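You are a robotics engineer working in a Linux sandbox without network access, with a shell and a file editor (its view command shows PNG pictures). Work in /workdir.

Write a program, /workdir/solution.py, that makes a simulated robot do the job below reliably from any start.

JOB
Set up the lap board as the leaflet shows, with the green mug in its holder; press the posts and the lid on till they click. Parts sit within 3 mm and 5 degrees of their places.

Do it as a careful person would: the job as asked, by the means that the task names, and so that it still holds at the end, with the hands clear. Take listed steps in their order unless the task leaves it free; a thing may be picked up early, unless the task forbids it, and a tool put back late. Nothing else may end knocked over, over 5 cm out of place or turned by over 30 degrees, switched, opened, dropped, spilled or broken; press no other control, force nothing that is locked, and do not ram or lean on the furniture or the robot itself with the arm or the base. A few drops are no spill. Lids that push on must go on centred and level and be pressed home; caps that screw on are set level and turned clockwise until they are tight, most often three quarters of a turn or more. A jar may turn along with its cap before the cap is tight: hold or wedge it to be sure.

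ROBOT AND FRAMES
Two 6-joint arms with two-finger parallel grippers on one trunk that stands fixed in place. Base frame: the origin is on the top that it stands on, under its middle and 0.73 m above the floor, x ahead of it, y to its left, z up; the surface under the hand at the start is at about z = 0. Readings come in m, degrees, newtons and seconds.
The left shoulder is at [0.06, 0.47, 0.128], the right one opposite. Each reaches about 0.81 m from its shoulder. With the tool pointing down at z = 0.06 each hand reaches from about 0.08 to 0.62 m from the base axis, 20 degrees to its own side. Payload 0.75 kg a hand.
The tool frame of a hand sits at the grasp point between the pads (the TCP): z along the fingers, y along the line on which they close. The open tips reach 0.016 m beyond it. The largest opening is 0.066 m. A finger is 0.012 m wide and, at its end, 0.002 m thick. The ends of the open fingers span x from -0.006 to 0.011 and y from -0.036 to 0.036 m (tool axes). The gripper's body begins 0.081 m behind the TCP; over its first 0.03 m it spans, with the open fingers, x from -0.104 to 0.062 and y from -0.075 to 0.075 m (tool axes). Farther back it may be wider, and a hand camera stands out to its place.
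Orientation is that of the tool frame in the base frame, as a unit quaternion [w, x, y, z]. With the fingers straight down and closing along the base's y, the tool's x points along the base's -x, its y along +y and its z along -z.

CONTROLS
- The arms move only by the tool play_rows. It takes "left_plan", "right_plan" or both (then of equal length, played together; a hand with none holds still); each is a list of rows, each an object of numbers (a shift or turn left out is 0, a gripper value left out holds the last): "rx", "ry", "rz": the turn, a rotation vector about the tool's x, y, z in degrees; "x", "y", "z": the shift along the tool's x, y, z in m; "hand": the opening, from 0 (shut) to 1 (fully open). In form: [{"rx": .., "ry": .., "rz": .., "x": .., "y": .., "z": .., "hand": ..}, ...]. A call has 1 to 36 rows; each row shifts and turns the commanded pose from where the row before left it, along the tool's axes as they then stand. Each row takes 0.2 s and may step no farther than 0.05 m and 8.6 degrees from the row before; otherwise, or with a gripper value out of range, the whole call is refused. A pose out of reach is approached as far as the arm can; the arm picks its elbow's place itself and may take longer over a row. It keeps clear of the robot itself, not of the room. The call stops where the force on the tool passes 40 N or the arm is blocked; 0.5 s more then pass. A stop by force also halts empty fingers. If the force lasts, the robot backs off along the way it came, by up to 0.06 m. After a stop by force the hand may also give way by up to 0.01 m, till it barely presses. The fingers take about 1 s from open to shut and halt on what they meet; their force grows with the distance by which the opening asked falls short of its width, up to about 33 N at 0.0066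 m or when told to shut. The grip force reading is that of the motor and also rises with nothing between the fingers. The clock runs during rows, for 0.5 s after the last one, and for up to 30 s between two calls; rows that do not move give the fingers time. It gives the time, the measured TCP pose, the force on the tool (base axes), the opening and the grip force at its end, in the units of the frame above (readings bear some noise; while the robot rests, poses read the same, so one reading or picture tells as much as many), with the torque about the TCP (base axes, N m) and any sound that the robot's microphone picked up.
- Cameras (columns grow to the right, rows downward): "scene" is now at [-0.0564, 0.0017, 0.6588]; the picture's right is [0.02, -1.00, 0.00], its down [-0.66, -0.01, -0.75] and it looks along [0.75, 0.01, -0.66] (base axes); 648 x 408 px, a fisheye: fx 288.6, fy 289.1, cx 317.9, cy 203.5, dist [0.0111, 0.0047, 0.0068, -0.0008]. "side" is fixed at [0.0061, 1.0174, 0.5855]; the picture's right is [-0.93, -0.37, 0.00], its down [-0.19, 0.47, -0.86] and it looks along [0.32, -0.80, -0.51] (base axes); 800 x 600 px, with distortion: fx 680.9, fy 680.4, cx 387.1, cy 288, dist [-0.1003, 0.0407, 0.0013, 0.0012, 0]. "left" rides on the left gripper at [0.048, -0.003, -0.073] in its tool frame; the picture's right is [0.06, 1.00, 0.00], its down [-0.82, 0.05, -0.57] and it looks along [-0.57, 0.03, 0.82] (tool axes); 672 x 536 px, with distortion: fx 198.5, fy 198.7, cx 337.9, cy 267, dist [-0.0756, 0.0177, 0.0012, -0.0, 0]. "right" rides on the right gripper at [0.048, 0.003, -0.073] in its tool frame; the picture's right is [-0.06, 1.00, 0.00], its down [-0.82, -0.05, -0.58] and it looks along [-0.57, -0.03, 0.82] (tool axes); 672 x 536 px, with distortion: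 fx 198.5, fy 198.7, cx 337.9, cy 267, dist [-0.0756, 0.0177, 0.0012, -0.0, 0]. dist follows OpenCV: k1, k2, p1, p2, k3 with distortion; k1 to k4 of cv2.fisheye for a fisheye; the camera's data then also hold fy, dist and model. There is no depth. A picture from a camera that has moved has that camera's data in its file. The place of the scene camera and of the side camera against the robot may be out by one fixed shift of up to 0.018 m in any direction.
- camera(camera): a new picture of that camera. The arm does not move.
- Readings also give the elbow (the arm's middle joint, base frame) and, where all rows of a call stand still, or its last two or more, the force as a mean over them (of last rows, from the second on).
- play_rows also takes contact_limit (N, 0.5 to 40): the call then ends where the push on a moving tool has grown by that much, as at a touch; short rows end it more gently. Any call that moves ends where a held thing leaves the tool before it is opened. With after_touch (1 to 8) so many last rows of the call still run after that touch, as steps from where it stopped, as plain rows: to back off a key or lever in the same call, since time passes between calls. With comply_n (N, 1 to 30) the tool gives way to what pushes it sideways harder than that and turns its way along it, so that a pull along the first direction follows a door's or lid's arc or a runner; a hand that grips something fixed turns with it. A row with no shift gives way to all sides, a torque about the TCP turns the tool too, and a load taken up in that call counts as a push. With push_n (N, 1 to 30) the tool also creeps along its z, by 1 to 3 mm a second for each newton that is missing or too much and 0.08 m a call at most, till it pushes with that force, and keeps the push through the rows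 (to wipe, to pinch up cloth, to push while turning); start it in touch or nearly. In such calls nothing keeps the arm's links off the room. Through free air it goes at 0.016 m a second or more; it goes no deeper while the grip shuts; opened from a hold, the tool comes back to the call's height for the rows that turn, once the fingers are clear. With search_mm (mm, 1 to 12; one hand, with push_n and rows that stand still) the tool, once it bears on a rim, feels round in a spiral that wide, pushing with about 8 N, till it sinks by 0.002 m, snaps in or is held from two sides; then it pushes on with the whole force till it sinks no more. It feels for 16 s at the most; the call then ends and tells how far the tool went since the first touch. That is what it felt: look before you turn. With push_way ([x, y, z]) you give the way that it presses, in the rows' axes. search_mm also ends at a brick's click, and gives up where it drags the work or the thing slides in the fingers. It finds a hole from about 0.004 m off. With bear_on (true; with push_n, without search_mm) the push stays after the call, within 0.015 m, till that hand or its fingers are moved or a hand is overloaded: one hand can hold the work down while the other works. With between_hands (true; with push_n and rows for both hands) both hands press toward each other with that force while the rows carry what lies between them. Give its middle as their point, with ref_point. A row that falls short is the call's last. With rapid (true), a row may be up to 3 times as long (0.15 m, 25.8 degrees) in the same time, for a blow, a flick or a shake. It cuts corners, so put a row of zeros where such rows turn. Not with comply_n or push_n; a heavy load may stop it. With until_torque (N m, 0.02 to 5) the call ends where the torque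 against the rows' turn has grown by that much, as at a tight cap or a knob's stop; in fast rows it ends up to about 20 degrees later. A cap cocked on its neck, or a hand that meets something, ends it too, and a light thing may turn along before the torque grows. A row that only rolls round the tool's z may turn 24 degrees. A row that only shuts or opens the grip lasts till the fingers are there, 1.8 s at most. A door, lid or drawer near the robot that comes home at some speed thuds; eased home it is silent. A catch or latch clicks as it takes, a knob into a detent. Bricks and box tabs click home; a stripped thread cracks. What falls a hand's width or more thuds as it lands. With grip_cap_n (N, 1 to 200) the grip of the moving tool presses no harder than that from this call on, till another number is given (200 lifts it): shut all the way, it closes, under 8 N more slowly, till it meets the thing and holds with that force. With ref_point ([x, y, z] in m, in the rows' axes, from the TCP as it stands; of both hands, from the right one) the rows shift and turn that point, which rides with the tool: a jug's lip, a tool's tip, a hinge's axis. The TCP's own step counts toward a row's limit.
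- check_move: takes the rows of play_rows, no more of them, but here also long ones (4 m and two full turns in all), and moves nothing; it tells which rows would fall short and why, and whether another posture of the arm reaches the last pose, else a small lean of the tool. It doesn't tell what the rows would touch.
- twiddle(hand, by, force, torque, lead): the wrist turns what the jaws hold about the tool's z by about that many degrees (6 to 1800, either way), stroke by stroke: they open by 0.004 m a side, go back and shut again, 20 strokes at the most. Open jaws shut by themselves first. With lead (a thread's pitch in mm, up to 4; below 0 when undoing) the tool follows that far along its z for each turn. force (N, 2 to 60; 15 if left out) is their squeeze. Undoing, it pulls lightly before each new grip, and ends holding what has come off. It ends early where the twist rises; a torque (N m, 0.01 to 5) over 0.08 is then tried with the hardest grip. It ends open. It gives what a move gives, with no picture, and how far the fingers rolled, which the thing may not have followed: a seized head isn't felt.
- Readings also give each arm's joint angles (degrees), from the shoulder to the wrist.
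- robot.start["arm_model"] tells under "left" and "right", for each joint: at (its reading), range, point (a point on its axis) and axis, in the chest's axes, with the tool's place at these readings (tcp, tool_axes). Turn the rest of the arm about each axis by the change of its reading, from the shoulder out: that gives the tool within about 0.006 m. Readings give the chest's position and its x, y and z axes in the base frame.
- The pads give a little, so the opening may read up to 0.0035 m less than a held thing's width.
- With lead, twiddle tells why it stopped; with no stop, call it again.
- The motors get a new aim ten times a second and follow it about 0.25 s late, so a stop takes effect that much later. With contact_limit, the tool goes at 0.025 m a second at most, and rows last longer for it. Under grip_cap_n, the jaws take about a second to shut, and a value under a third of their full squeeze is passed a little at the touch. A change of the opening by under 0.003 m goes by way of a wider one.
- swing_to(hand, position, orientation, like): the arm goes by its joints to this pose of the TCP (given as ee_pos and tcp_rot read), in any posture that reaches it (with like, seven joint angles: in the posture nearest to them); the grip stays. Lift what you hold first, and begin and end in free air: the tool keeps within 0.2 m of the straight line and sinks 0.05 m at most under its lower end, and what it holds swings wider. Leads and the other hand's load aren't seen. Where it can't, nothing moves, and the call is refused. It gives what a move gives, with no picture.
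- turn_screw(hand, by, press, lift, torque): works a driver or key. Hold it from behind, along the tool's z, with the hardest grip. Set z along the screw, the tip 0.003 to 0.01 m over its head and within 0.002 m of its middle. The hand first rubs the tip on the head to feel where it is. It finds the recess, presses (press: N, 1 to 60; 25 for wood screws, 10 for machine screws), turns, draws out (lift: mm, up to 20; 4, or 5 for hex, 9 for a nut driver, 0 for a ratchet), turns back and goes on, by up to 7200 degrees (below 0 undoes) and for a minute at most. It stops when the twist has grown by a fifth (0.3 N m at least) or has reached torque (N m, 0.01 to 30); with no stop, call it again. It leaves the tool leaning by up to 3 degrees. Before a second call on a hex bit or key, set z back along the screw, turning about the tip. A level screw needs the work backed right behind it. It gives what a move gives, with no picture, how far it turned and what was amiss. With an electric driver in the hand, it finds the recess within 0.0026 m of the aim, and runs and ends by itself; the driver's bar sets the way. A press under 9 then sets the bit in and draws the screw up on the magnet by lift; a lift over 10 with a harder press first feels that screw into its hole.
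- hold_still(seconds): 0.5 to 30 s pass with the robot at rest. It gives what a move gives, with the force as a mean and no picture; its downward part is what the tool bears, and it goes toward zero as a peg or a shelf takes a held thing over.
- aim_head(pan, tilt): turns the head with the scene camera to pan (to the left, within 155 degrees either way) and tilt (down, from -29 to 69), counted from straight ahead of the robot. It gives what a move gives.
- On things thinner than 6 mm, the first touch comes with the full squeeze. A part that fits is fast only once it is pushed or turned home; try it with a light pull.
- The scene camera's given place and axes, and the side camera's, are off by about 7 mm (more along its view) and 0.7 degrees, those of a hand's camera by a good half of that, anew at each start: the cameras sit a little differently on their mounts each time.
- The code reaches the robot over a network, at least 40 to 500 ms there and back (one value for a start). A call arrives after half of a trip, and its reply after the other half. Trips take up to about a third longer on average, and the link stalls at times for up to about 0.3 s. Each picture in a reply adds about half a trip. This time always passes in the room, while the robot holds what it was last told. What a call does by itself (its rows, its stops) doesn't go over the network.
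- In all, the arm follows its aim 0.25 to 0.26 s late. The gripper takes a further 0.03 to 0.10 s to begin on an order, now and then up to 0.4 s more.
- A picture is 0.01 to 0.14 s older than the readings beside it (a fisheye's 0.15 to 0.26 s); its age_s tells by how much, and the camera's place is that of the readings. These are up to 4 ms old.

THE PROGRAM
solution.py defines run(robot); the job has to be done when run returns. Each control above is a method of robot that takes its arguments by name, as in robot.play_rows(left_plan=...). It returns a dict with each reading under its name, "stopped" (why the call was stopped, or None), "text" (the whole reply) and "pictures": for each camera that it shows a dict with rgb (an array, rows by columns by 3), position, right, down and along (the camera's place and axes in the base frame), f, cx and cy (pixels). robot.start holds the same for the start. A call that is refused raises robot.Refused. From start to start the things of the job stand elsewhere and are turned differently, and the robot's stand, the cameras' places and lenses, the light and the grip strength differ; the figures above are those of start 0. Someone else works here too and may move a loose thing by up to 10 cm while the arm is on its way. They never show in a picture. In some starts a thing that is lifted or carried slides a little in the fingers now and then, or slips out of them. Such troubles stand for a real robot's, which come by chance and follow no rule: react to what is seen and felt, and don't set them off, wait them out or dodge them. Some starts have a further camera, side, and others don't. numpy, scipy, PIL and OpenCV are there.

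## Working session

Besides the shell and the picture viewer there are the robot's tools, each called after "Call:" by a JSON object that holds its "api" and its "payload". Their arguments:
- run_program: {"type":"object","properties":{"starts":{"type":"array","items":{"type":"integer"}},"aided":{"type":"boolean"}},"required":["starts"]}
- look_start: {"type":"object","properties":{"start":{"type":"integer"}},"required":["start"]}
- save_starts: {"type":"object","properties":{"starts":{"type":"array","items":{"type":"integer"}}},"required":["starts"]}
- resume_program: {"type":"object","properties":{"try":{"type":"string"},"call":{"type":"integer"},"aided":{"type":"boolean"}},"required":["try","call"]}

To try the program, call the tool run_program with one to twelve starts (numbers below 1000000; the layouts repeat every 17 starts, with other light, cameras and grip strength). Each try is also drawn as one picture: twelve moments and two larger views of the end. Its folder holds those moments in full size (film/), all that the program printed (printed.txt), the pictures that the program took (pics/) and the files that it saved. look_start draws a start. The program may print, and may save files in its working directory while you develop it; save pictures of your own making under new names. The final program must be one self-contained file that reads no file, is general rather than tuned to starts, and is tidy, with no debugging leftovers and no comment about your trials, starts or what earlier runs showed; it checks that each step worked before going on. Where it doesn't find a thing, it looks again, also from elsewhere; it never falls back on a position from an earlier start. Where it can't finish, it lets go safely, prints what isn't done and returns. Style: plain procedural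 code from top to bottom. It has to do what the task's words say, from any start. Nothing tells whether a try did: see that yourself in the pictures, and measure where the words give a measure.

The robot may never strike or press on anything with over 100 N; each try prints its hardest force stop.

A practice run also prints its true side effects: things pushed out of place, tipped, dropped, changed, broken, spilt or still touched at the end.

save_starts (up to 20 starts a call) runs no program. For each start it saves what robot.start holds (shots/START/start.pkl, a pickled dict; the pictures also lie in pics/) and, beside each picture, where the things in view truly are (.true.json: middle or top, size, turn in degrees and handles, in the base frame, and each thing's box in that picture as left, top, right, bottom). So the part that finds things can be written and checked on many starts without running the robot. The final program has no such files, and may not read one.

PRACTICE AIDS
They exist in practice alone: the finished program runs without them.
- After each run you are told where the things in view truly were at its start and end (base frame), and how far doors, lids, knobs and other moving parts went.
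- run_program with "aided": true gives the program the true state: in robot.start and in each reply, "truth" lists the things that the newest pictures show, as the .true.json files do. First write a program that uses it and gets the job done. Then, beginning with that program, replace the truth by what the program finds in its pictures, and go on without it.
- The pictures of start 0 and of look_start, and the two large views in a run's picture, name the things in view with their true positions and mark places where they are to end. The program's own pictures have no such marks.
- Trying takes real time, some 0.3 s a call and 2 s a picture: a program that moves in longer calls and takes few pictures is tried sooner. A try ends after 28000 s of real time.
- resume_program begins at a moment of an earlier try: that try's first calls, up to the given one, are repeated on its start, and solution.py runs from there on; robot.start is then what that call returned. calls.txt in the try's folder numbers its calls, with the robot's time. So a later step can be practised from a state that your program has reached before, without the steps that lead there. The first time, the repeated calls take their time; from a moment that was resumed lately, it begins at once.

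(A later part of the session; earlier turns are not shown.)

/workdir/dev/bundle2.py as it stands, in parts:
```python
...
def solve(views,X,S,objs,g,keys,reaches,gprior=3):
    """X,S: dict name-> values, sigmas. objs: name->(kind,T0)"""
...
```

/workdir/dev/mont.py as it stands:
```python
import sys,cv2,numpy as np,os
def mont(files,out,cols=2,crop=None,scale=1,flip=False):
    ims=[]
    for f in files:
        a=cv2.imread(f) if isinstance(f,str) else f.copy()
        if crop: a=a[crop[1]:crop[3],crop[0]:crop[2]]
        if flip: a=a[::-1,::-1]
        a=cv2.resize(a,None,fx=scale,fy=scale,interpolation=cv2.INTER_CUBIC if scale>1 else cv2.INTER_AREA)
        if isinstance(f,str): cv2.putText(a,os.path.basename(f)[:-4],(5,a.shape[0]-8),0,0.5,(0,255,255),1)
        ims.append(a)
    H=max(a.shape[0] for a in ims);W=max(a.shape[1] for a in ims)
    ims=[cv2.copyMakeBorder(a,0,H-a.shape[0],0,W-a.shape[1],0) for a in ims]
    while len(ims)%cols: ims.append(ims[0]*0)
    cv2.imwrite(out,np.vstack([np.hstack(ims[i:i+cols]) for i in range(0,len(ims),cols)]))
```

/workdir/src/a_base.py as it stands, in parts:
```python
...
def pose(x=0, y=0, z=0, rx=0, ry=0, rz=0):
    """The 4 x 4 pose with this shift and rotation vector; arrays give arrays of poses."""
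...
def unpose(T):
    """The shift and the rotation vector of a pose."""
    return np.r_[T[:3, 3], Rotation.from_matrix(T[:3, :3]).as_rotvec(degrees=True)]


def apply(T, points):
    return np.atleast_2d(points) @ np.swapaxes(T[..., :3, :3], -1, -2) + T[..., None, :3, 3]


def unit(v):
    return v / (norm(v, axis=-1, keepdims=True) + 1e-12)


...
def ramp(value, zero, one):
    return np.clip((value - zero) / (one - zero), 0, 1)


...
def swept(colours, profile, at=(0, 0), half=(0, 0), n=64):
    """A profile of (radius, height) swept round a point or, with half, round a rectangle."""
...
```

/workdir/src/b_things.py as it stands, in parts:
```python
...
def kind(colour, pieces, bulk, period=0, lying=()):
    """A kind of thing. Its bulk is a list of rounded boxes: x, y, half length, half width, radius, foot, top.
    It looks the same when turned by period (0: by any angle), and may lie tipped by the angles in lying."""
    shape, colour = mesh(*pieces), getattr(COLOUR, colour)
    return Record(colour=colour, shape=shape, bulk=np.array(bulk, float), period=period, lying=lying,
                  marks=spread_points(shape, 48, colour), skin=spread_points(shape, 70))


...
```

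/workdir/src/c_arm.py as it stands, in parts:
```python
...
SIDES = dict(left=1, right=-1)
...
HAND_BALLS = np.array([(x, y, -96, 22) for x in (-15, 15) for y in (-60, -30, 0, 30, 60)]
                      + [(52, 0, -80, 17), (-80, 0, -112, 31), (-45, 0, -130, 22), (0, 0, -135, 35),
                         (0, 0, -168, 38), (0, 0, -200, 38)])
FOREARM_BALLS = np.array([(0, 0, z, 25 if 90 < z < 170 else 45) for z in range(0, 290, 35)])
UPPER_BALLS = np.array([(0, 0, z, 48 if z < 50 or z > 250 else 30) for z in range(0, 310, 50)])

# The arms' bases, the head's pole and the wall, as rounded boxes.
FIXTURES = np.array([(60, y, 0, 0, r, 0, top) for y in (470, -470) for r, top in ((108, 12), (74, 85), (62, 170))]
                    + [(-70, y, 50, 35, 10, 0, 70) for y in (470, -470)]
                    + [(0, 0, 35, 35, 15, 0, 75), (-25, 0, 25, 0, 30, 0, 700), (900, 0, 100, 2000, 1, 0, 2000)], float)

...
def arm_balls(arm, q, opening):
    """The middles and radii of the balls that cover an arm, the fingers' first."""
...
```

View /workdir/tmp/a.png

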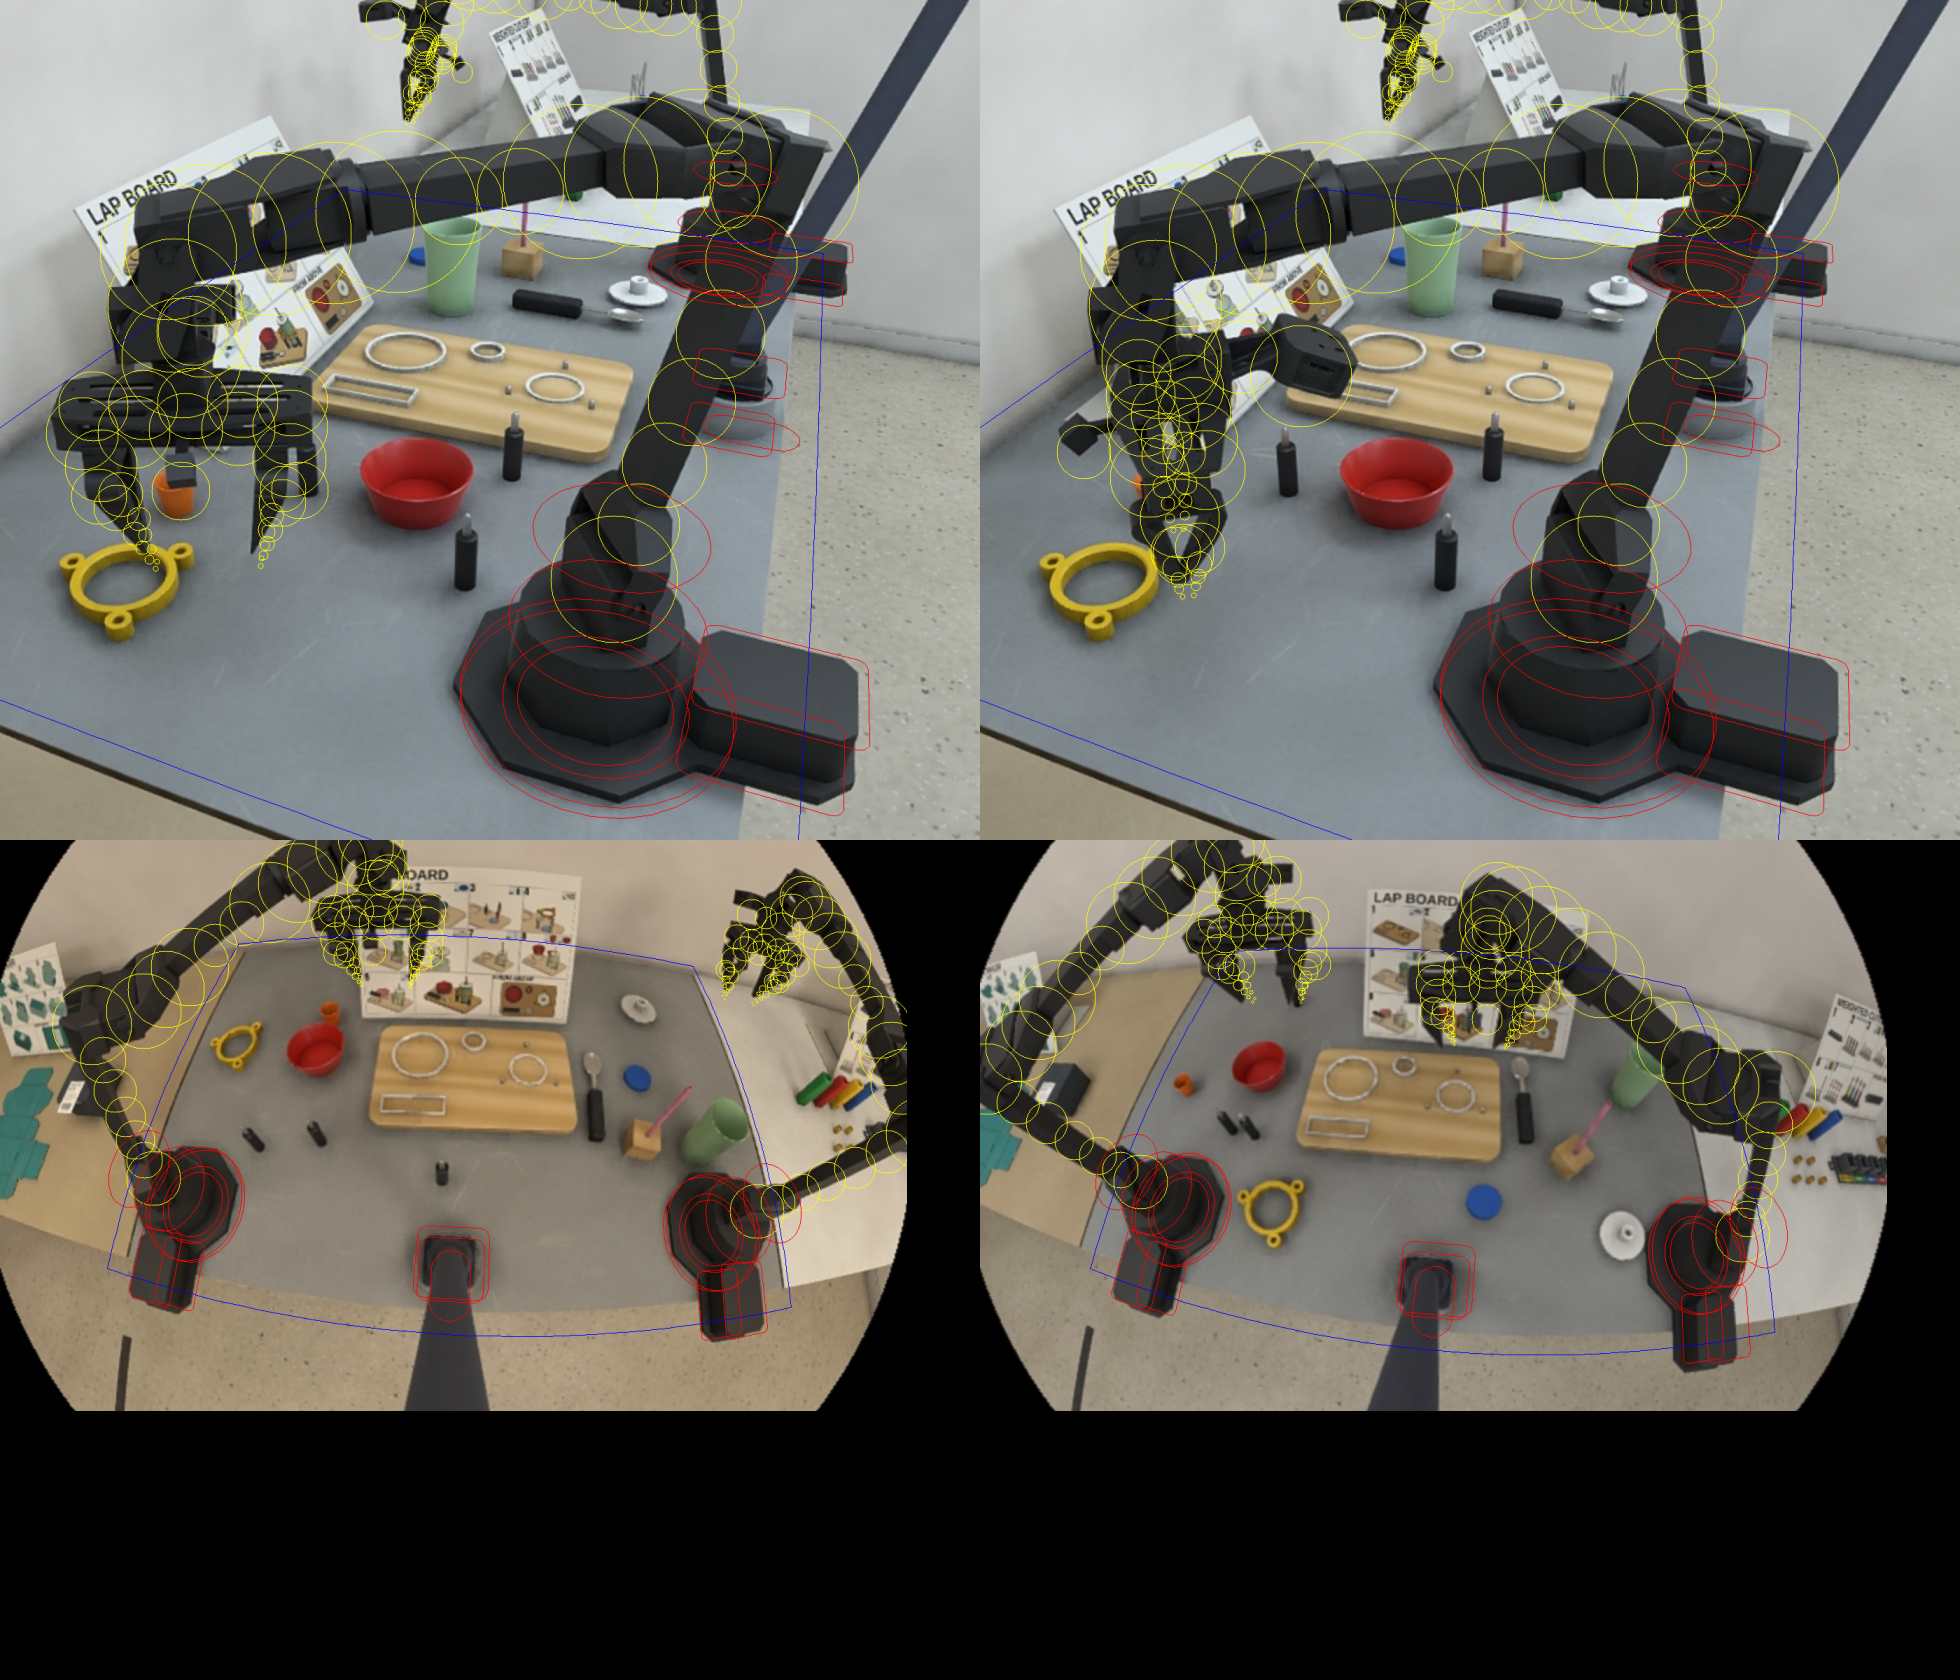

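```bash
cd /workdir; python - <<'EOF'
s=open('src/c_arm.py').read()
s=s.replace("(52, 0, -80, 17), (-80, 0, -112, 31), (-45, 0, -130, 22)","(53, 0, -81, 16), (-86, 0, -122, 32), (-45, 0, -132, 22)")
s=s.replace("for z in range(0, 310, 50)])","for z in range(0, 310, 50)])")
s=s.replace("[(0, 0, 35, 35, 15, 0, 75), (-25, 0, 25, 0, 30, 0, 700), (900, 0, 100, 2000, 1, 0, 2000)], float)",
"[(x, 0, 0, 0, r, 0, top) for x, r, top in ((0, 52, 75), (-15, 42, 180), (-65, 60, 560))], float)\nWALL = 730")
s=s.replace("# The arms' bases, the head's pole and the wall, as rounded boxes.","# The arms' bases and the head's pole, as rounded boxes.")
open('src/c_arm.py','w').write(s)
EOF
cat > src/d_vision.py <<'EOF'
# ---------------------------------------------------------------- pictures

TABLE = np.stack(np.meshgrid(np.arange(-50., 710, 4), np.arange(-660., 661, 4), 0.), -1).reshape(-1, 3)


def project(view, points):
    """The pixels of points that are given in the camera's frame."""
    lens, k = view.lens, view.lens['dist']
    x, y, z = np.moveaxis(points, -1, 0)
    if lens['model'] == 'fisheye':
        r = np.hypot(x, y) + 1e-9
        t = np.arctan2(r, z)
        scale = t * np.polyval([k[3], k[2], k[1], k[0], 1], t * t) / r
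        u, v = x * scale, y * scale
    else:
        x, y = x / np.maximum(z, 0.1), y / np.maximum(z, 0.1)
        r2 = np.minimum(x * x + y * y, 9)
        scale = np.polyval([k[4], k[1], k[0], 1], r2) + 2 * (k[2] * y + k[3] * x) * (r2 < 9)
        u, v = x * scale + k[3] * r2, y * scale + k[2] * r2
    return np.stack([u * lens['f'] + lens['cx'], v * lens['fy'] + lens['cy']], -1)


def in_picture(view, pixels):
    return ((pixels > 6) & (pixels < np.array(view.image.shape[1::-1]) - 7)).all(-1)


def nearest(view, pixels):
    """Rows and columns for indexing a picture."""
    whole = np.clip(pixels + 0.5, 0, np.array(view.image.shape[1::-1]) - 1).astype(int)
    return whole[..., 1], whole[..., 0]


def paint(view, mask, points):
    """Marks the pixels that the hull of some points in the room covers."""
    points = apply(inv(view.T), points)
    pixels = project(view, points[unit(points)[:, 2] > 0.25])
    if len(pixels) > 2:
        cv2.fillConvexPoly(mask, cv2.convexHull(np.round(pixels).astype(np.int32)), 1)


def make_view(picture, T, balls, fingers_seen):
    """Balances a picture, rates each pixel for each colour and masks the robot."""
    image = picture['rgb'].astype(np.float32)
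    greys = image[::4, ::4].reshape(-1, 3)
    greys = np.vstack([greys[(greys.min(1) > 60) & (greys.max(1) < 245)], PALETTE[:1]])
    cast = unit(PALETTE[0])
    for tolerance in (0.14, 0.07, 0.04):
        off = norm(unit(greys) - cast, axis=1)
        chosen = greys[off <= max(tolerance, off.min())]
        cast = unit(np.median(unit(chosen), 0))
    image *= unit(PALETTE[0]) / cast * 130 / np.clip(np.percentile(chosen.mean(1), 35), 95, 170)
    hue, saturation, value = cv2.split(cv2.cvtColor(image, cv2.COLOR_RGB2HSV))
    like = np.ones((len(RGB),) + hue.shape, np.float32)
    like[COLOUR.black] = ramp(value, 85, 50)
    like[COLOUR.white] = ramp(value, 90, 200) * ramp(saturation, 0.33, 0.15)
    for name, (middle, tolerance, least, most) in HUES.items():
        like[getattr(COLOUR, name)] = (ramp(abs((hue - middle + 180) % 360 - 180), 1.6 * tolerance, tolerance)
                                       * ramp(saturation, least - 0.06, least + 0.06)
                                       * ramp(saturation, most + 0.08, most) * ramp(value, 25, 45))
    view = Record(lens=picture, T=T, image=image, like=like, fingers=fingers_seen,
                  robot=np.zeros(hue.shape, np.uint8))
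    globe = unit(np.array(list(np.ndindex(3, 3, 3))) - 1.)
    for middle, radius in zip(*balls):
        paint(view, view.robot, middle + globe * (radius + 12))
    for x, y, a, b, radius, foot, top in FIXTURES:
        paint(view, view.robot, swept('', [(radius, foot), (radius, top)], (x, y), (a, b), 16)[1].reshape(-1, 3))
    return view


def facing(shape, T):
    """A mesh in the camera's frame: corners, faces, their normals, and planes (below 0: facing the camera)."""
    corners = apply(T, shape.corners)
    quads = corners[shape.faces]
    normals = np.cross(quads[:, 2] - quads[:, 0], quads[:, 3] - quads[:, 1])
    return corners, quads, normals, dot(normals, quads.mean(1))


def cast_rays(rays, bodies):
    """How far each ray goes, the colour that it meets, and on which of the bodies."""
    depth, colour, owner = np.full(len(rays), 9000.), np.zeros(len(rays), int), np.full(len(rays), -1)
    for body, (shape, T) in enumerate(bodies):
        ways = unit(apply(T, shape.corners))
        middle = unit(ways.mean(0))
        cone = (ways @ middle).min()
        near = np.flatnonzero(rays @ middle >= (cone if cone > 0.1 else -1))
        if not len(near):
            continue
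        _, quads, normals, planes = facing(shape, T)
        front = np.flatnonzero(planes < -1e-6)
        sides = np.cross(quads[front], np.roll(quads[front], -1, 1))
        i, j = np.nonzero((rays[near] @ sides[:, 1].T <= 0) & (rays[near] @ sides[:, 3].T <= 0))
        inside = (dot(rays[near[i], None], sides[j, ::2]) <= 1e-9).all(1)
        i, j = near[i[inside]], front[j[inside]]
        far = planes[j] / np.minimum(dot(rays[i], normals[j]), -1e-9)
        np.minimum.at(depth, i, far)
        first = far <= depth[i]
        colour[i[first]], owner[i[first]] = shape.colours[j[first]], body
    return depth, colour, owner


def outline(view, bodies):
    """Points on the first body's visible outline: where on the body, which way is out, and the colours in and out."""
    shape, T = bodies[0]
    focal = view.lens['f']
    corners, quads, _, planes = facing(shape, T)
    shown = ((planes < -1e-6) & (shape.colours != COLOUR.unseen))[shape.edges[:, 2:]]
    edges = np.vstack([shape.edges[shown[:, 0] & ~shown[:, 1]][:, :3],
                       shape.edges[shown[:, 1] & ~shown[:, 0]][:, [0, 1, 3]]])
    lengths = norm(unit(corners[edges[:, 0]]) - unit(corners[edges[:, 1]]), axis=1) * focal
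    ends = np.cumsum(lengths)
    marks = np.arange(0.5, lengths.sum(), np.clip(lengths.sum() / 200, 1.5, 4))
    which = np.searchsorted(ends, marks)
    a, b = corners[edges[which, 0]], corners[edges[which, 1]]
    share = (ends[which] - marks) / lengths[which]
    weight_a, weight_b = share * norm(b, axis=1), (1 - share) * norm(a, axis=1)
    points = (a * weight_a[:, None] + b * weight_b[:, None]) / (weight_a + weight_b)[:, None]
    out = unit(np.cross(a, b))
    out *= -np.sign(dot(out, quads[edges[which, 2]].mean(1)))[:, None]
    pixels = project(view, points)
    rays = np.vstack([unit(points) + out * step / focal for step in (-0.7, 1.2, 3)])
    depth, colour, owner = (found.reshape(3, -1) for found in cast_rays(rays, bodies))
    own = shape.colours[edges[which, 2]]
    ways = unit(project(view, points + 0.1 * unit(b - a)) - pixels)[:, ::-1] * [1, -1]
    ways *= np.sign(dot(ways, project(view, points + 0.1 * out) - pixels))[:, None]
    seen = (in_picture(view, pixels) & (points[:, 2] > 10) & (view.robot[nearest(view, pixels)] == 0)
            & (owner[0] == 0) & (colour[0] == own) & (colour[1] != own) & (colour[2] == colour[1])
            & (depth[1:] > norm(points, axis=1) - 4).all(0))
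    return apply(inv(T), points)[seen], ways[seen], own[seen], colour[1, seen]


def find_edges(view, pixels, ways, inner, outer, reach):
    """How far out from each pixel the picture has an edge between the two colours, and how much that counts."""
    steps = np.arange(-reach - 3, reach + 3.1, 0.5)
    lines = pixels[:, None] + steps[:, None] * ways[:, None]
    aside = ways[:, None, ::-1] * [1, -1]
    colours = sum(cv2.remap(view.image, (lines + k * aside).astype(np.float32), None, cv2.INTER_LINEAR,
                            borderMode=cv2.BORDER_REPLICATE) for k in (-1, 0, 1)) / 3
    by_light = (inner <= COLOUR.black) | (outer == COLOUR.black)
    contrast = unit(np.where(by_light[:, None], PALETTE[inner] - PALETTE[outer],
                             unit(PALETTE[inner]) - unit(PALETTE[outer])))
    level = dot(colours, contrast[:, None])
    fall = np.where(by_light[:, None], (level[:, 4:-6] - level[:, 6:-4]) / 2, level[:, 3:-7] - level[:, 7:-3])
    fall = np.where((inner == COLOUR.steel)[:, None], abs(fall) * 0.7, fall)
    like = view.like[(inner[:, None],) + nearest(view, lines)]
    fitting = ramp(np.maximum(like[:, :-10], like[:, 3:-7]), 0, 0.4) * (1 - 0.7 * like[:, 10:] * ~by_light[:, None])
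    score = (fall * fitting)[:, 1:-1] * (fall[:, 1:-1] >= fall[:, :-2]) * (fall[:, 1:-1] > fall[:, 2:])
    steps, each = steps[6:-6], np.arange(len(pixels))
    best = np.argmax(np.sqrt(np.maximum(score, 0)) * np.exp(-0.5 * (steps / reach) ** 2), 1)
    near = colours[each[:, None], best[:, None] + np.arange(1, 12)]
    change = dot(near[:, :-2] - near[:, 2:], unit(near[:, 2] - near[:, 8])[:, None])
    peak = change.max(1)
    change = np.maximum(change - 0.45 * peak[:, None], 0)
    shift = steps[best] + change @ np.arange(-2, 2.1, 0.5) / (change.sum(1) + 1e-9)
    return shift, (score[each, best] > 3.2) * np.clip(peak / 45, 0.3, 1) * np.where(inner == COLOUR.steel, 0.1, 1)


def fit_outline(view, shape, T, others, about, spread, reach):
    """Moves a mesh from pose T until its outline lies on the picture's edges. spread tells how far it may
    shift and turn in the frame about, and reach how many pixels off the edges may lie at first."""
    to_camera = inv(view.T)
    others = [(other, to_camera @ at) for other, at in others]
    before, after = to_camera @ about, inv(about) @ T
    prior = np.diag(1 / np.r_[spread, 0.2] ** 2)
    fit = Record(T=T, share=0, count=0, firmness=prior)
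    x = np.zeros(7)
    for reach in [r for r in (60, 45, 32, 24, 18, 13, 10, 7, 5, 4, 3, 2, 2) if r <= reach]:
        points, ways, inner, outer = outline(view, [(shape, before @ pose(*x[:6]) @ after)] + others)
        if len(points) < 12:
            return Record(T=T, share=0, count=0, firmness=prior)
        nudged = x[:6] + 0.01 * np.vstack([np.zeros(6), np.eye(6)])
        pixels = project(view, apply(before @ pose(*nudged.T) @ after, points))
        shift, weight = find_edges(view, pixels[0], ways, inner, outer, reach)
        slopes = np.c_[dot(pixels[1:] - pixels[0], ways).T / 0.01, np.ones(len(points))]
        miss = shift - x[6]
        for _ in range(6):
            trust = weight / (1 + (miss / (reach / 4)) ** 2) / (0.4 + reach / 5) ** 2
            firmness = slopes.T @ (slopes * trust[:, None]) + prior
            step = np.linalg.solve(firmness, slopes.T @ (trust * (shift - x[6])) - prior @ x)
            miss = shift - x[6] - slopes @ step
        x += step
        met = (weight > 0) & (abs(miss) < 1.2)
        fit = Record(T=about @ pose(*x[:6]) @ after, share=met.mean(), count=met.sum(), firmness=firmness)
        fit.shown = pixels[0], weight, miss  #dbg
    return fit


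def stances(kind, fallen):
    """The ways in which a thing can rest on a level surface at the origin."""
    if fallen:
        tips = [(tip, yaw) for tip in kind.lying for yaw in range(0, 360 if tip < 180 else 1, 10)]
    else:
        tips = [(0, yaw) for yaw in range(0, kind.period or 1, 10)]
    turned = [pose(rz=yaw) @ pose(ry=tip) for tip, yaw in tips]
    return [pose(z=-apply(T, kind.shape.corners)[:, 2].min()) @ T for T in turned]


def sightings(view, kind, poses, spots, taken):
    """Puts each of the poses on each of the spots, and gives those, best first, that have most of the
    thing's colour inside its outline and least around it. Pixels that are taken count for neither."""
    like = view.like[kind.colour] * (taken == 0)
    compass = unit(np.array([(np.cos(a), np.sin(a)) for a in np.radians(range(0, 360, 30))]))
    scores, found = [], []
    for T in poses:
        marks = apply(T, kind.marks)
        pixels = project(view, apply(inv(view.T), spots + [0, 0, marks[0, 2]]))
        chosen = spots[in_picture(view, pixels) & (like[nearest(view, pixels)] > 0.45)]
        chosen = chosen[np.random.default_rng(0).permutation(len(chosen))[:30000 // len(poses)]] - marks[0] * [1, 1, 0]
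        pixels = project(view, apply(inv(view.T), chosen[:, None] + marks))
        hull = np.take_along_axis(pixels, (pixels @ compass.T).argmax(1)[..., None], 1) + 4 * compass
        around = np.hstack([hull + share * (np.roll(hull, 1, 1) - hull) for share in (0, 0.33, 0.67)])
        lengths = np.tile(norm(np.roll(hull, 1, 1) - hull, axis=-1), 3)
        pixels += 1.2 * unit(pixels.mean(1, keepdims=True) - pixels)
        scores.append(like[nearest(view, pixels)].mean(1) - dot(like[nearest(view, around)], lengths) / lengths.sum(1))
        found.append(np.tile(T, (len(chosen), 1, 1)))
        found[-1][:, :3, 3] += chosen
    scores, found = np.concatenate(scores), np.concatenate(found)
    places = apply(found, kind.marks[:4])
    best = []
    while len(best) < 8 and len(scores) and scores.max() > 0.12:
        best.append(found[scores.argmax()])
        scores[norm(places - places[scores.argmax()], axis=-1).max(1) < 0.25 * norm(np.ptp(kind.marks, axis=0))] = 0
    return best


EOF
cat > dev/dbg.py <<'EOF'
import json, pickle, sys, time
KIND={'lap board':'board','holder ring':'ring','grip pad':'pad','trial mug':'mug','long straw':'straw','scoop bowl':'bowl','pill cup':'cup','thick-handled spoon':'spoon','holder post':'post','mug lid':'lid','straw block':'block','leaflet':'leaflet'}
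def true_pose(t):
    k=KIND[t['name']];c=np.array(t['centre'])*1000
    T=pose(c[0],c[1],t['foot_top_z'][0]*1000,rz=t['yaw'])
    if k=='ring': T=T@pose(y=-10.6)
    if k=='spoon': T=T@pose(x=-44)
    if k=='leaflet': T=T@pose(rz=90)@pose(x=-96)
    return k,T
def draw_fits(view,fits,scale=2):
    im=cv2.resize(np.ascontiguousarray(view.lens['rgb'][...,::-1]),None,fx=scale,fy=scale,interpolation=cv2.INTER_CUBIC)
    for f in fits:
        if not hasattr(f,'shown'): continue
        for u,w,m in zip(*f.shown):
            cv2.circle(im,tuple(np.round(((u+.5)*scale-.5)*16).astype(int).tolist()),16,(0,0,255) if w==0 else (0,255,0) if abs(m)<.6 else (255,0,0) if m>0 else (255,0,255),-1,cv2.LINE_AA,4)
    return im
EOF
cat > tmp/t13.py <<'EOF'
import sys,pickle; sys.path.insert(0,'dev')
for f in 'a_base b_things c_arm d_vision'.split(): exec(open(f'src/{f}.py').read())
exec(open('dev/dbg.py').read())
from mont import mont
np.set_printoptions(suppress=True,linewidth=200,precision=1)
ims=[]
for st in map(int,sys.argv[1:]):
    s=pickle.load(open(f'shots/{st}/start.pkl','rb'));pic=s['pictures']['scene']
    TR=[true_pose(t) for t in json.load(open(f'shots/{st}/pics/000_scene.true.json'))['things'] if t['name'] in KIND]
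    C=np.eye(4);C[:3,:3]=Rotation.from_matrix(np.array([pic['right'],pic['down'],pic['along']]).T).as_matrix();C[:3,3]=np.array(pic['position'])*1000
    B=[arm_balls(Record(name=h),np.array(s[h+'_joint angles'])[[0,1,3,4,5,6]]*[-SIDES[h],1,1,-SIDES[h],1,-SIDES[h]],66) for h in SIDES]
    view=make_view(pic,C,[np.concatenate(a) for a in zip(*B)],[]);fits=[];print('start',st)
    for name,k in KINDS.items():
        t0=time.time();P=stances(k,False)
        if name=='leaflet': P=P[:3]+P[-2:]
        c=sightings(view,k,P,TABLE,view.robot);t1=time.time()
        F=[fit_outline(view,k.shape,T,[],pose(*T[:3,3]),[20,20,5,.5,.5,15],13 if name in('board','leaflet') else 5) for T in c]
        err=lambda T:min((norm(unpose(inv(t)@T)[:3])+(abs(unpose(inv(t)@T)[5]) if k.period==360 else 0) for n,t in TR if n==name),default=-1)
        print('  %-8s %.1f %.1f'%(name,t1-t0,time.time()-t1),' '.join('%.2f/%d/e%d'%(f.share,f.count,err(f.T)) for f in F))
        F.sort(key=lambda f:-f.share);fits+=F[:3 if name=='post' else 1]
    ims.append(draw_fits(view,fits))
mont(ims,'tmp/a.png',2,crop=(150,50,1150,750))
EOF
python tmp/t13.py 0 4 7 16
```

```text
start 0
  board    0.4 0.4 0.97/133/e25 0.97/133/e25 0.10/14/e251 0.14/19/e216 0.11/19/e177 0.11/16/e167 0.28/49/e342 0.09/16/e219
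  leaflet  0.3 0.1 0.47/51/e946 0.58/54/e847 0.23/23/e881 0.20/17/e851 0.39/54/e43 0.13/18/e78 0.50/80/e233 0.55/37/e846
  block    0.2 0.0 0.96/51/e26 0.96/51/e26 0.96/50/e26 0.94/50/e26 0.98/51/e26 0.96/51/e26 0.98/51/e25 0.52/30/e387
  bowl     0.0 0.1 0.99/82/e31 0.33/27/e52 0.30/25/e51 0.10/8/e41 0.98/81/e30 0.98/81/e30 0.04/3/e93 0.00/0/e379
  mug      0.0 0.0 0.92/58/e27 0.92/59/e29 0.20/17/e26 0.00/0/e108 0.02/1/e44
  ring     0.1 0.1 0.94/100/e40 0.61/67/e40 0.93/99/e39 0.64/68/e41 0.22/23/e97 0.93/100/e43 0.24/26/e59 0.14/16/e14
  pad      0.0 0.0 1.00/22/e30 1.00/22/e29 1.00/22/e30 1.00/22/e29 1.00/22/e30 1.00/22/e29 1.00/22/e31
  cup      0.0 0.0 1.00/30/e43 1.00/30/e42 1.00/30/e44 1.00/30/e42 1.00/30/e44 1.00/30/e41 1.00/30/e41
  straw    0.0 0.0 
  lid      0.0 0.1 0.05/2/e357 1.00/42/e20 0.33/16/e275 0.41/18/e262 0.69/25/e253 0.08/1/e340 0.28/16/e680 0.12/6/e375
  spoon    0.3 0.1 0.55/24/e791 0.36/26/e796 0.63/62/e204 1.00/65/e24 0.39/28/e366 0.66/25/e366 0.59/26/e274 0.33/22/e340
  post     0.0 0.0 0.86/32/e31 0.97/36/e36 1.00/35/e28 0.50/14/e615 0.97/36/e37 0.89/33/e32 0.56/15/e616 0.50/13/e614
start 4
  board    0.3 0.3 0.25/27/e819 0.23/26/e859 0.26/26/e852 0.28/25/e811 0.02/2/e777 0.04/4/e895 0.25/21/e892 0.07/7/e788
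  leaflet  0.2 0.1 0.52/34/e841 0.25/26/e81 0.22/34/e129 0.22/36/e170 0.32/51/e229 0.07/6/e743 0.11/11/e647 0.58/65/e27
  block    0.2 0.0 0.41/13/e1020 0.20/7/e1009 0.39/13/e1018 0.39/13/e1021 0.32/10/e1015 0.89/25/e17 0.39/13/e1022 0.35/12/e1022
  bowl     0.0 0.0 0.16/10/e605
  mug      0.0 0.0 0.94/79/e16 0.99/83/e15 0.88/73/e17 0.16/13/e92 0.01/1/e68 0.25/18/e63
  ring     0.1 0.1 0.91/110/e10 0.92/109/e10 0.61/72/e10 0.18/19/e32 0.18/20/e30 0.24/19/e68 0.91/111/e9 0.18/16/e86
  pad      0.0 0.0 0.83/29/e17 0.37/13/e5 0.34/12/e8 0.77/27/e16 0.83/29/e17 0.83/29/e17
  cup      0.0 0.0 0.29/6/e538 0.17/5/e718 0.30/6/e522
  straw    0.0 0.0 0.65/47/e60 0.72/48/e22 0.47/29/e122
  lid      0.0 0.1 0.54/21/e601 0.56/37/e529 0.43/15/e461 0.24/17/e424 0.51/18/e583 0.24/10/e367 0.40/26/e616 0.27/13/e491
  spoon    0.2 0.1 0.22/11/e611 0.64/14/e711 0.46/17/e583 0.38/10/e745 0.25/11/e623 0.43/18/e584 0.67/14/e714 0.42/16/e583
  post     0.0 0.0 0.87/26/e11 0.87/26/e10 0.90/26/e13 0.47/17/e156 0.12/3/e970 0.68/17/e28 0.19/3/e945 0.06/2/e302
start 7
  board    0.3 0.3 0.09/5/e688 0.14/11/e779 0.14/8/e760 0.15/10/e754 0.15/8/e802 0.13/9/e840 0.11/6/e689 0.10/7/e759
  leaflet  0.2 0.1 0.53/35/e895 0.17/12/e645 0.22/25/e683 0.22/13/e761 0.15/23/e339 0.12/10/e674 0.22/30/e385 0.17/12/e766
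  block    0.1 0.0 0.29/10/e969 0.30/10/e971 0.28/11/e960 0.29/11/e959 0.27/9/e971 0.37/11/e957 0.32/10/e973 0.24/9/e968
  bowl     0.0 0.0 
  mug      0.0 0.0 0.14/8/e112 0.12/8/e147 0.00/0/e123
  ring     0.1 0.1 0.92/106/e24 0.92/110/e24 0.66/75/e24 0.63/75/e23 0.91/106/e24 0.18/21/e80 0.22/17/e33 0.21/20/e8
  pad      0.0 0.0 
  cup      0.0 0.0 0.00/0/e48 0.00/0/e47
  straw    0.0 0.0 
  lid      0.0 0.0 0.43/23/e429 0.00/0/e588 0.63/26/e216 0.97/66/e24 0.59/20/e302 0.48/13/e409 0.00/0/e588 0.54/22/e248
  spoon    0.2 0.1 0.65/17/e881 0.47/30/e1052 0.30/11/e414 0.36/26/e869 0.31/25/e869 0.29/24/e868 0.32/23/e872 0.42/18/e1040
  post     0.0 0.0 0.27/4/e268 0.38/9/e531 0.09/2/e284 0.26/9/e276
start 16
  board    0.3 0.3 0.28/29/e853 0.07/6/e880 0.32/31/e851 0.27/25/e819 0.08/8/e828 0.09/8/e748 0.27/20/e877 0.09/7/e741
  leaflet  0.1 0.1 0.49/43/e879 0.45/38/e866 0.26/24/e817 0.19/12/e783 0.29/20/e775 0.00/0/e181 0.13/9/e844 0.00/0/e229
  block    0.2 0.0 0.30/12/e1110 0.32/13/e1115 0.33/13/e1113 0.37/15/e1113 0.34/12/e1076 0.27/9/e1122 0.34/14/e1113 0.32/12/e1075
  bowl     0.0 0.0 
  mug      0.0 0.0 
  ring     0.0 0.0 
  pad      0.0 0.0 
  cup      0.0 0.0 
  straw    0.0 0.0 
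  lid      0.0 0.0 0.30/19/e981 0.21/6/e381 0.16/7/e952
  spoon    0.1 0.0 
  post     0.0 0.0 
```

View /workdir/tmp/a.png

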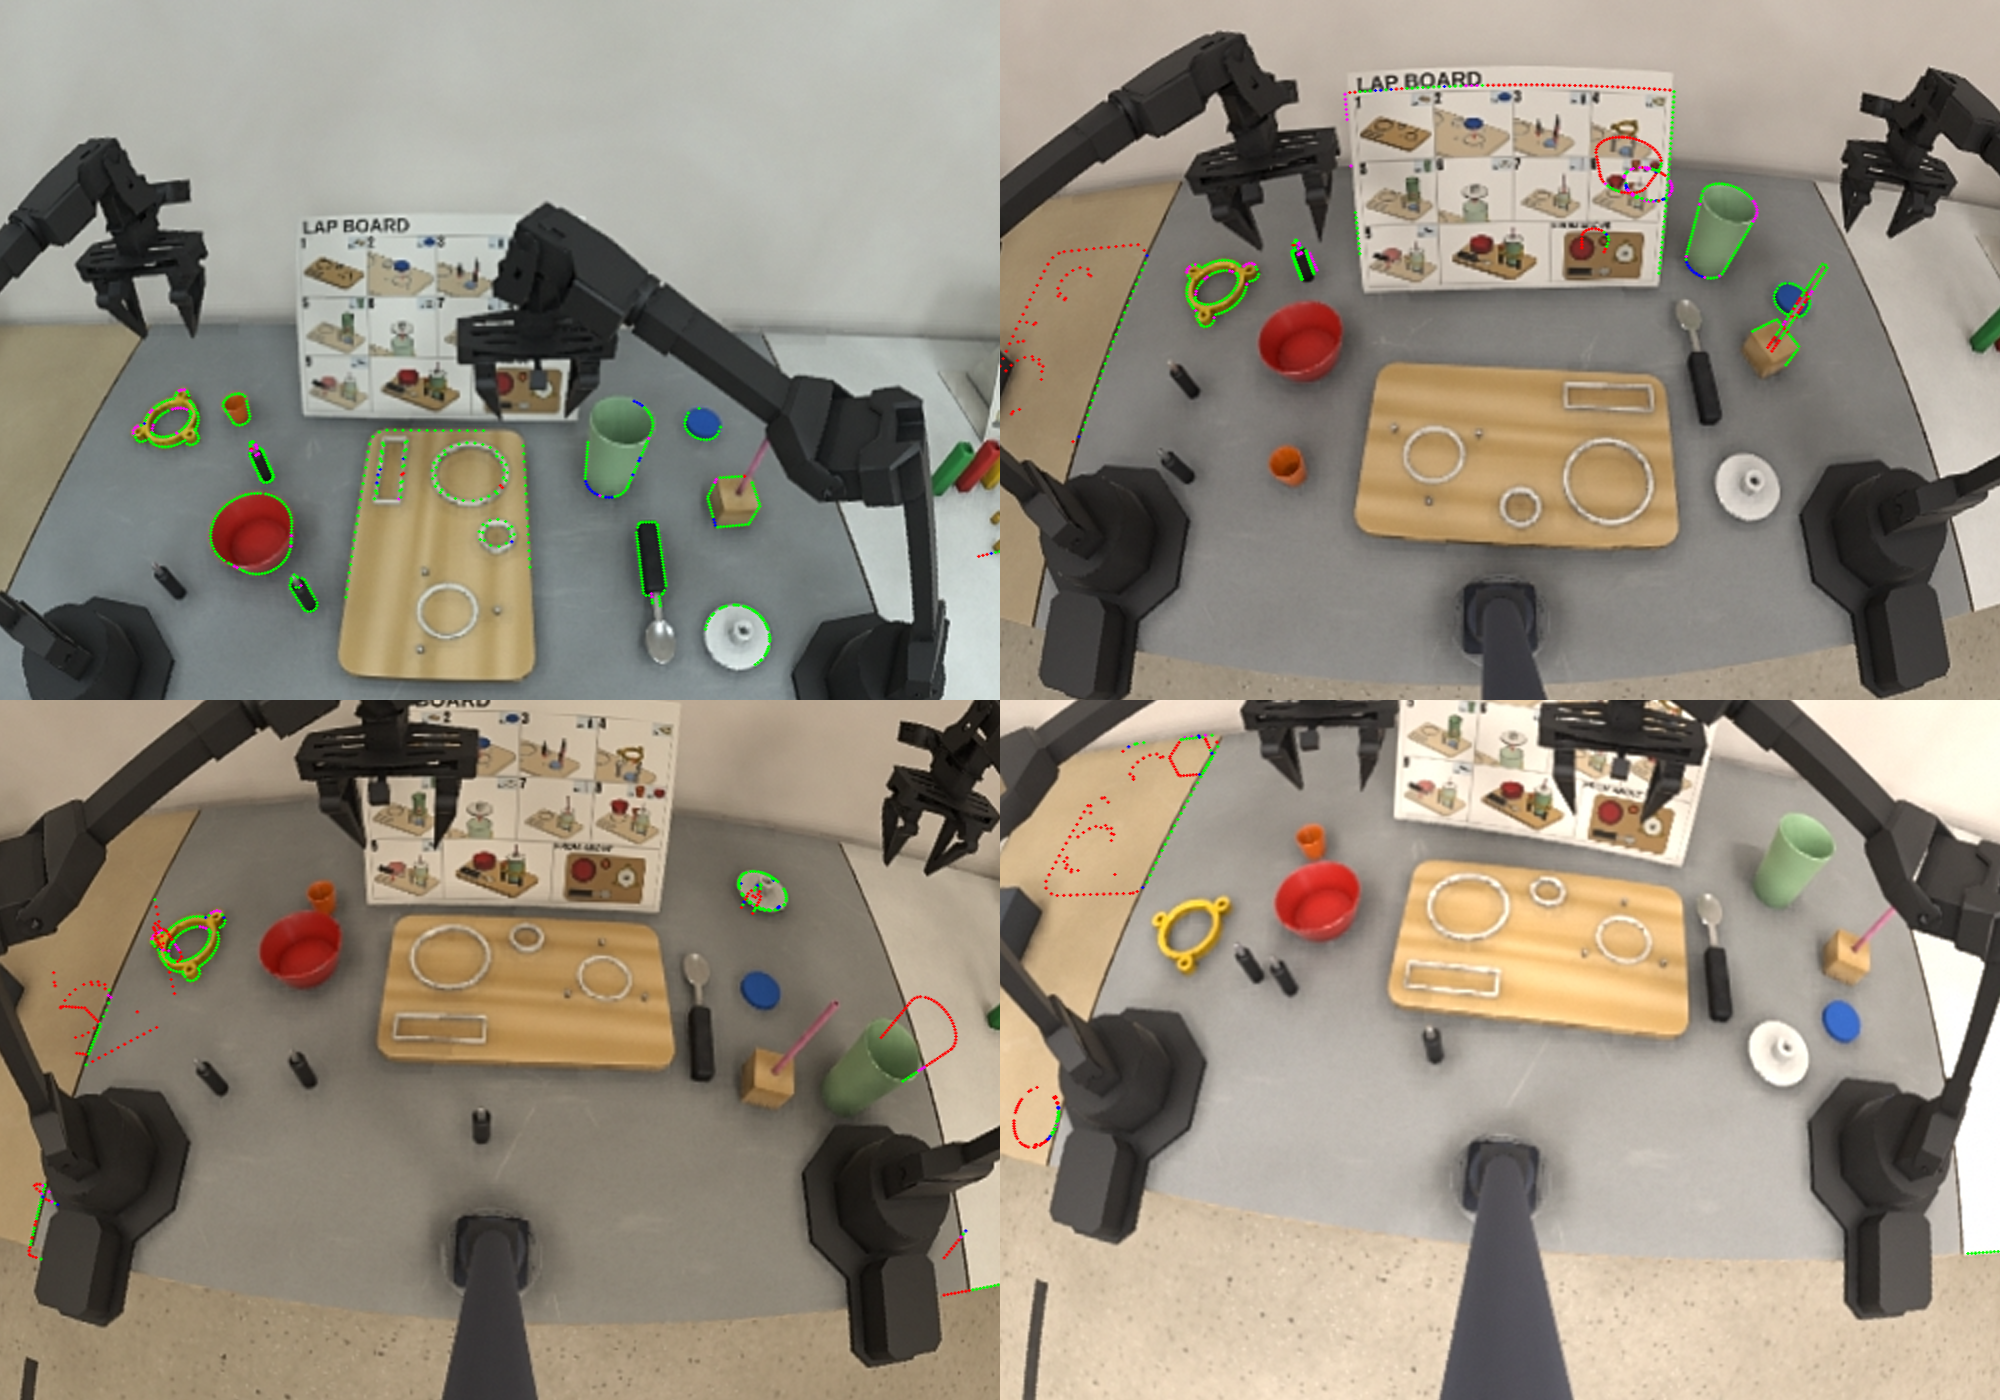

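```bash
cd /workdir; sed -i 's/radius, foot, top in FIXTURES:/radius, foot, top in FIXTURES[:-1]:/; s/np.arange(-660., 661, 4)/np.arange(-640., 641, 4)/' src/d_vision.py
python - <<'EOF'
s=open('/workdir/tmp/t13.py').read()
s=s.replace("        print('  %-8s %.1f %.1f'%(name,t1-t0,time.time()-t1),' '.join('%.2f/%d/e%d'%(f.share,f.count,err(f.T)) for f in F))",
"        print('%s %.2f/%.2f'%(name,max([f.share for f in F if err(f.T)<55],default=0),max([f.share for f in F if err(f.T)>=55],default=0)),end=' ')")
s=s.replace("print('start',st)","print('\\n',st,end=' ')").replace("mont(ims,'tmp/a.png',2,crop=(150,50,1150,750))","mont(ims[:9],'tmp/a.png',3,crop=(150,50,1150,750),scale=.65)")
open('/workdir/tmp/t13.py','w').write(s)
EOF
python tmp/t13.py $(seq 0 16)
```

```text
 0 board 0.31/0.38 leaflet 0.39/0.58 block 1.00/0.00 bowl 0.99/0.04 mug 0.92/0.00 ring 0.94/0.24 pad 1.00/0.00 cup 1.00/0.00 straw 0.00/0.00 lid 0.98/0.69 spoon 0.92/0.66 post 1.00/0.56 
 1 board 0.85/0.19 leaflet 0.00/0.79 block 0.96/0.40 bowl 0.99/0.04 mug 0.97/0.38 ring 0.92/0.00 pad 1.00/0.00 cup 1.00/0.00 straw 0.69/0.92 lid 0.99/0.56 spoon 0.00/0.42 post 0.97/0.00 
 2 board 0.93/0.36 leaflet 0.72/0.59 block 0.96/0.00 bowl 0.99/0.04 mug 0.86/0.10 ring 0.97/0.20 pad 0.00/0.00 cup 0.97/0.00 straw 0.41/0.00 lid 1.00/0.50 spoon 0.93/0.62 post 1.00/0.44 
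 3 board 0.89/0.49 leaflet 0.00/0.33 block 0.91/0.48 bowl 1.00/0.00 mug 0.88/0.00 ring 0.99/0.15 pad 1.00/0.00 cup 1.00/0.00 straw 0.79/0.51 lid 1.00/0.55 spoon 1.00/0.88 post 1.00/0.86 
 4 board 0.91/0.41 leaflet 0.87/0.68 block 0.96/0.00 bowl 0.99/0.11 mug 0.99/0.21 ring 0.93/0.18 pad 0.83/0.00 cup 0.95/0.18 straw 0.66/0.65 lid 1.00/0.56 spoon 1.00/0.59 post 0.92/0.42 
 5 board 0.91/0.41 leaflet 0.94/0.46 block 1.00/0.00 bowl 1.00/0.23 mug 0.92/0.12 ring 0.93/0.18 pad 1.00/0.00 cup 1.00/0.00 straw 0.00/0.00 lid 0.98/0.65 spoon 1.00/0.53 post 0.97/0.33 
 6 board 0.93/0.32 leaflet 1.00/0.80 block 0.91/0.00 bowl 1.00/0.28 mug 0.96/0.19 ring 0.96/0.16 pad 0.97/0.00 cup 0.33/0.45 straw 0.76/0.68 lid 1.00/0.88 spoon 0.94/0.69 post 0.97/0.52 
 7 board 0.88/0.49 leaflet 1.00/0.24 block 0.92/0.29 bowl 0.99/0.14 mug 0.84/0.20 ring 0.92/0.18 pad 1.00/0.00 cup 0.94/0.22 straw 0.79/0.75 lid 0.97/0.69 spoon 0.94/0.52 post 0.97/0.38 
 8 board 0.90/0.48 leaflet 0.00/0.70 block 0.93/0.00 bowl 1.00/0.00 mug 0.96/0.19 ring 0.92/0.00 pad 1.00/0.00 cup 1.00/0.00 straw 0.79/0.80 lid 1.00/0.62 spoon 1.00/0.61 post 0.94/0.39 
 9 board 0.37/0.51 leaflet 0.00/0.71 block 0.93/0.24 bowl 0.96/0.15 mug 0.99/0.12 ring 0.97/0.00 pad 1.00/0.00 cup 1.00/0.00 straw 0.69/0.89 lid 1.00/0.67 spoon 1.00/0.62 post 1.00/0.47 
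 10 board 0.92/0.40 leaflet 0.00/0.61 block 0.78/0.00 bowl 0.99/0.18 mug 0.98/0.13 ring 0.93/0.16 pad 0.95/0.00 cup 1.00/0.00 straw 0.56/0.81 lid 0.99/0.61 spoon 1.00/0.54 post 1.00/0.37 
 11 board 0.00/0.49 leaflet 0.94/0.72 block 1.00/0.00 bowl 1.00/0.00 mug 0.98/0.00 ring 0.90/0.19 pad 1.00/0.00 cup 1.00/0.00 straw 0.00/0.00 lid 1.00/0.53 spoon 0.98/0.94 post 0.97/0.71 
 12 board 0.96/0.44 leaflet 1.00/0.00 block 0.95/0.53 bowl 1.00/0.30 mug 0.87/0.14 ring 0.93/0.14 pad 1.00/0.00 cup 1.00/0.00 straw 0.84/0.63 lid 1.00/0.56 spoon 0.95/0.52 post 0.92/0.40 
 13 board 0.91/0.47 leaflet 1.00/0.61 block 0.76/0.00 bowl 1.00/0.26 mug 0.92/0.12 ring 0.94/0.15 pad 1.00/0.00 cup 0.95/0.00 straw 0.59/0.81 lid 0.97/0.70 spoon 0.94/0.60 post 1.00/0.46 
 14 board 0.85/0.42 leaflet 0.00/0.25 block 0.51/0.00 bowl 0.98/0.03 mug 0.95/0.00 ring 0.90/0.12 pad 1.00/0.00 cup 1.00/0.00 straw 0.00/0.00 lid 1.00/0.49 spoon 1.00/0.54 post 1.00/0.30 
 15 board 0.91/0.49 leaflet 0.60/0.48 block 0.96/0.00 bowl 0.98/0.10 mug 0.95/0.17 ring 0.89/0.14 pad 1.00/0.00 cup 0.00/0.00 straw 0.77/0.97 lid 0.99/0.62 spoon 0.93/0.65 post 1.00/0.49 
 16 board 0.89/0.24 leaflet 0.84/0.35 block 0.94/0.43 bowl 0.96/0.45 mug 1.00/0.24 ring 0.91/0.17 pad 1.00/0.00 cup 1.00/0.00 straw 0.50/0.00 lid 1.00/0.58 spoon 0.97/0.55 post 1.00/0.29 
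```

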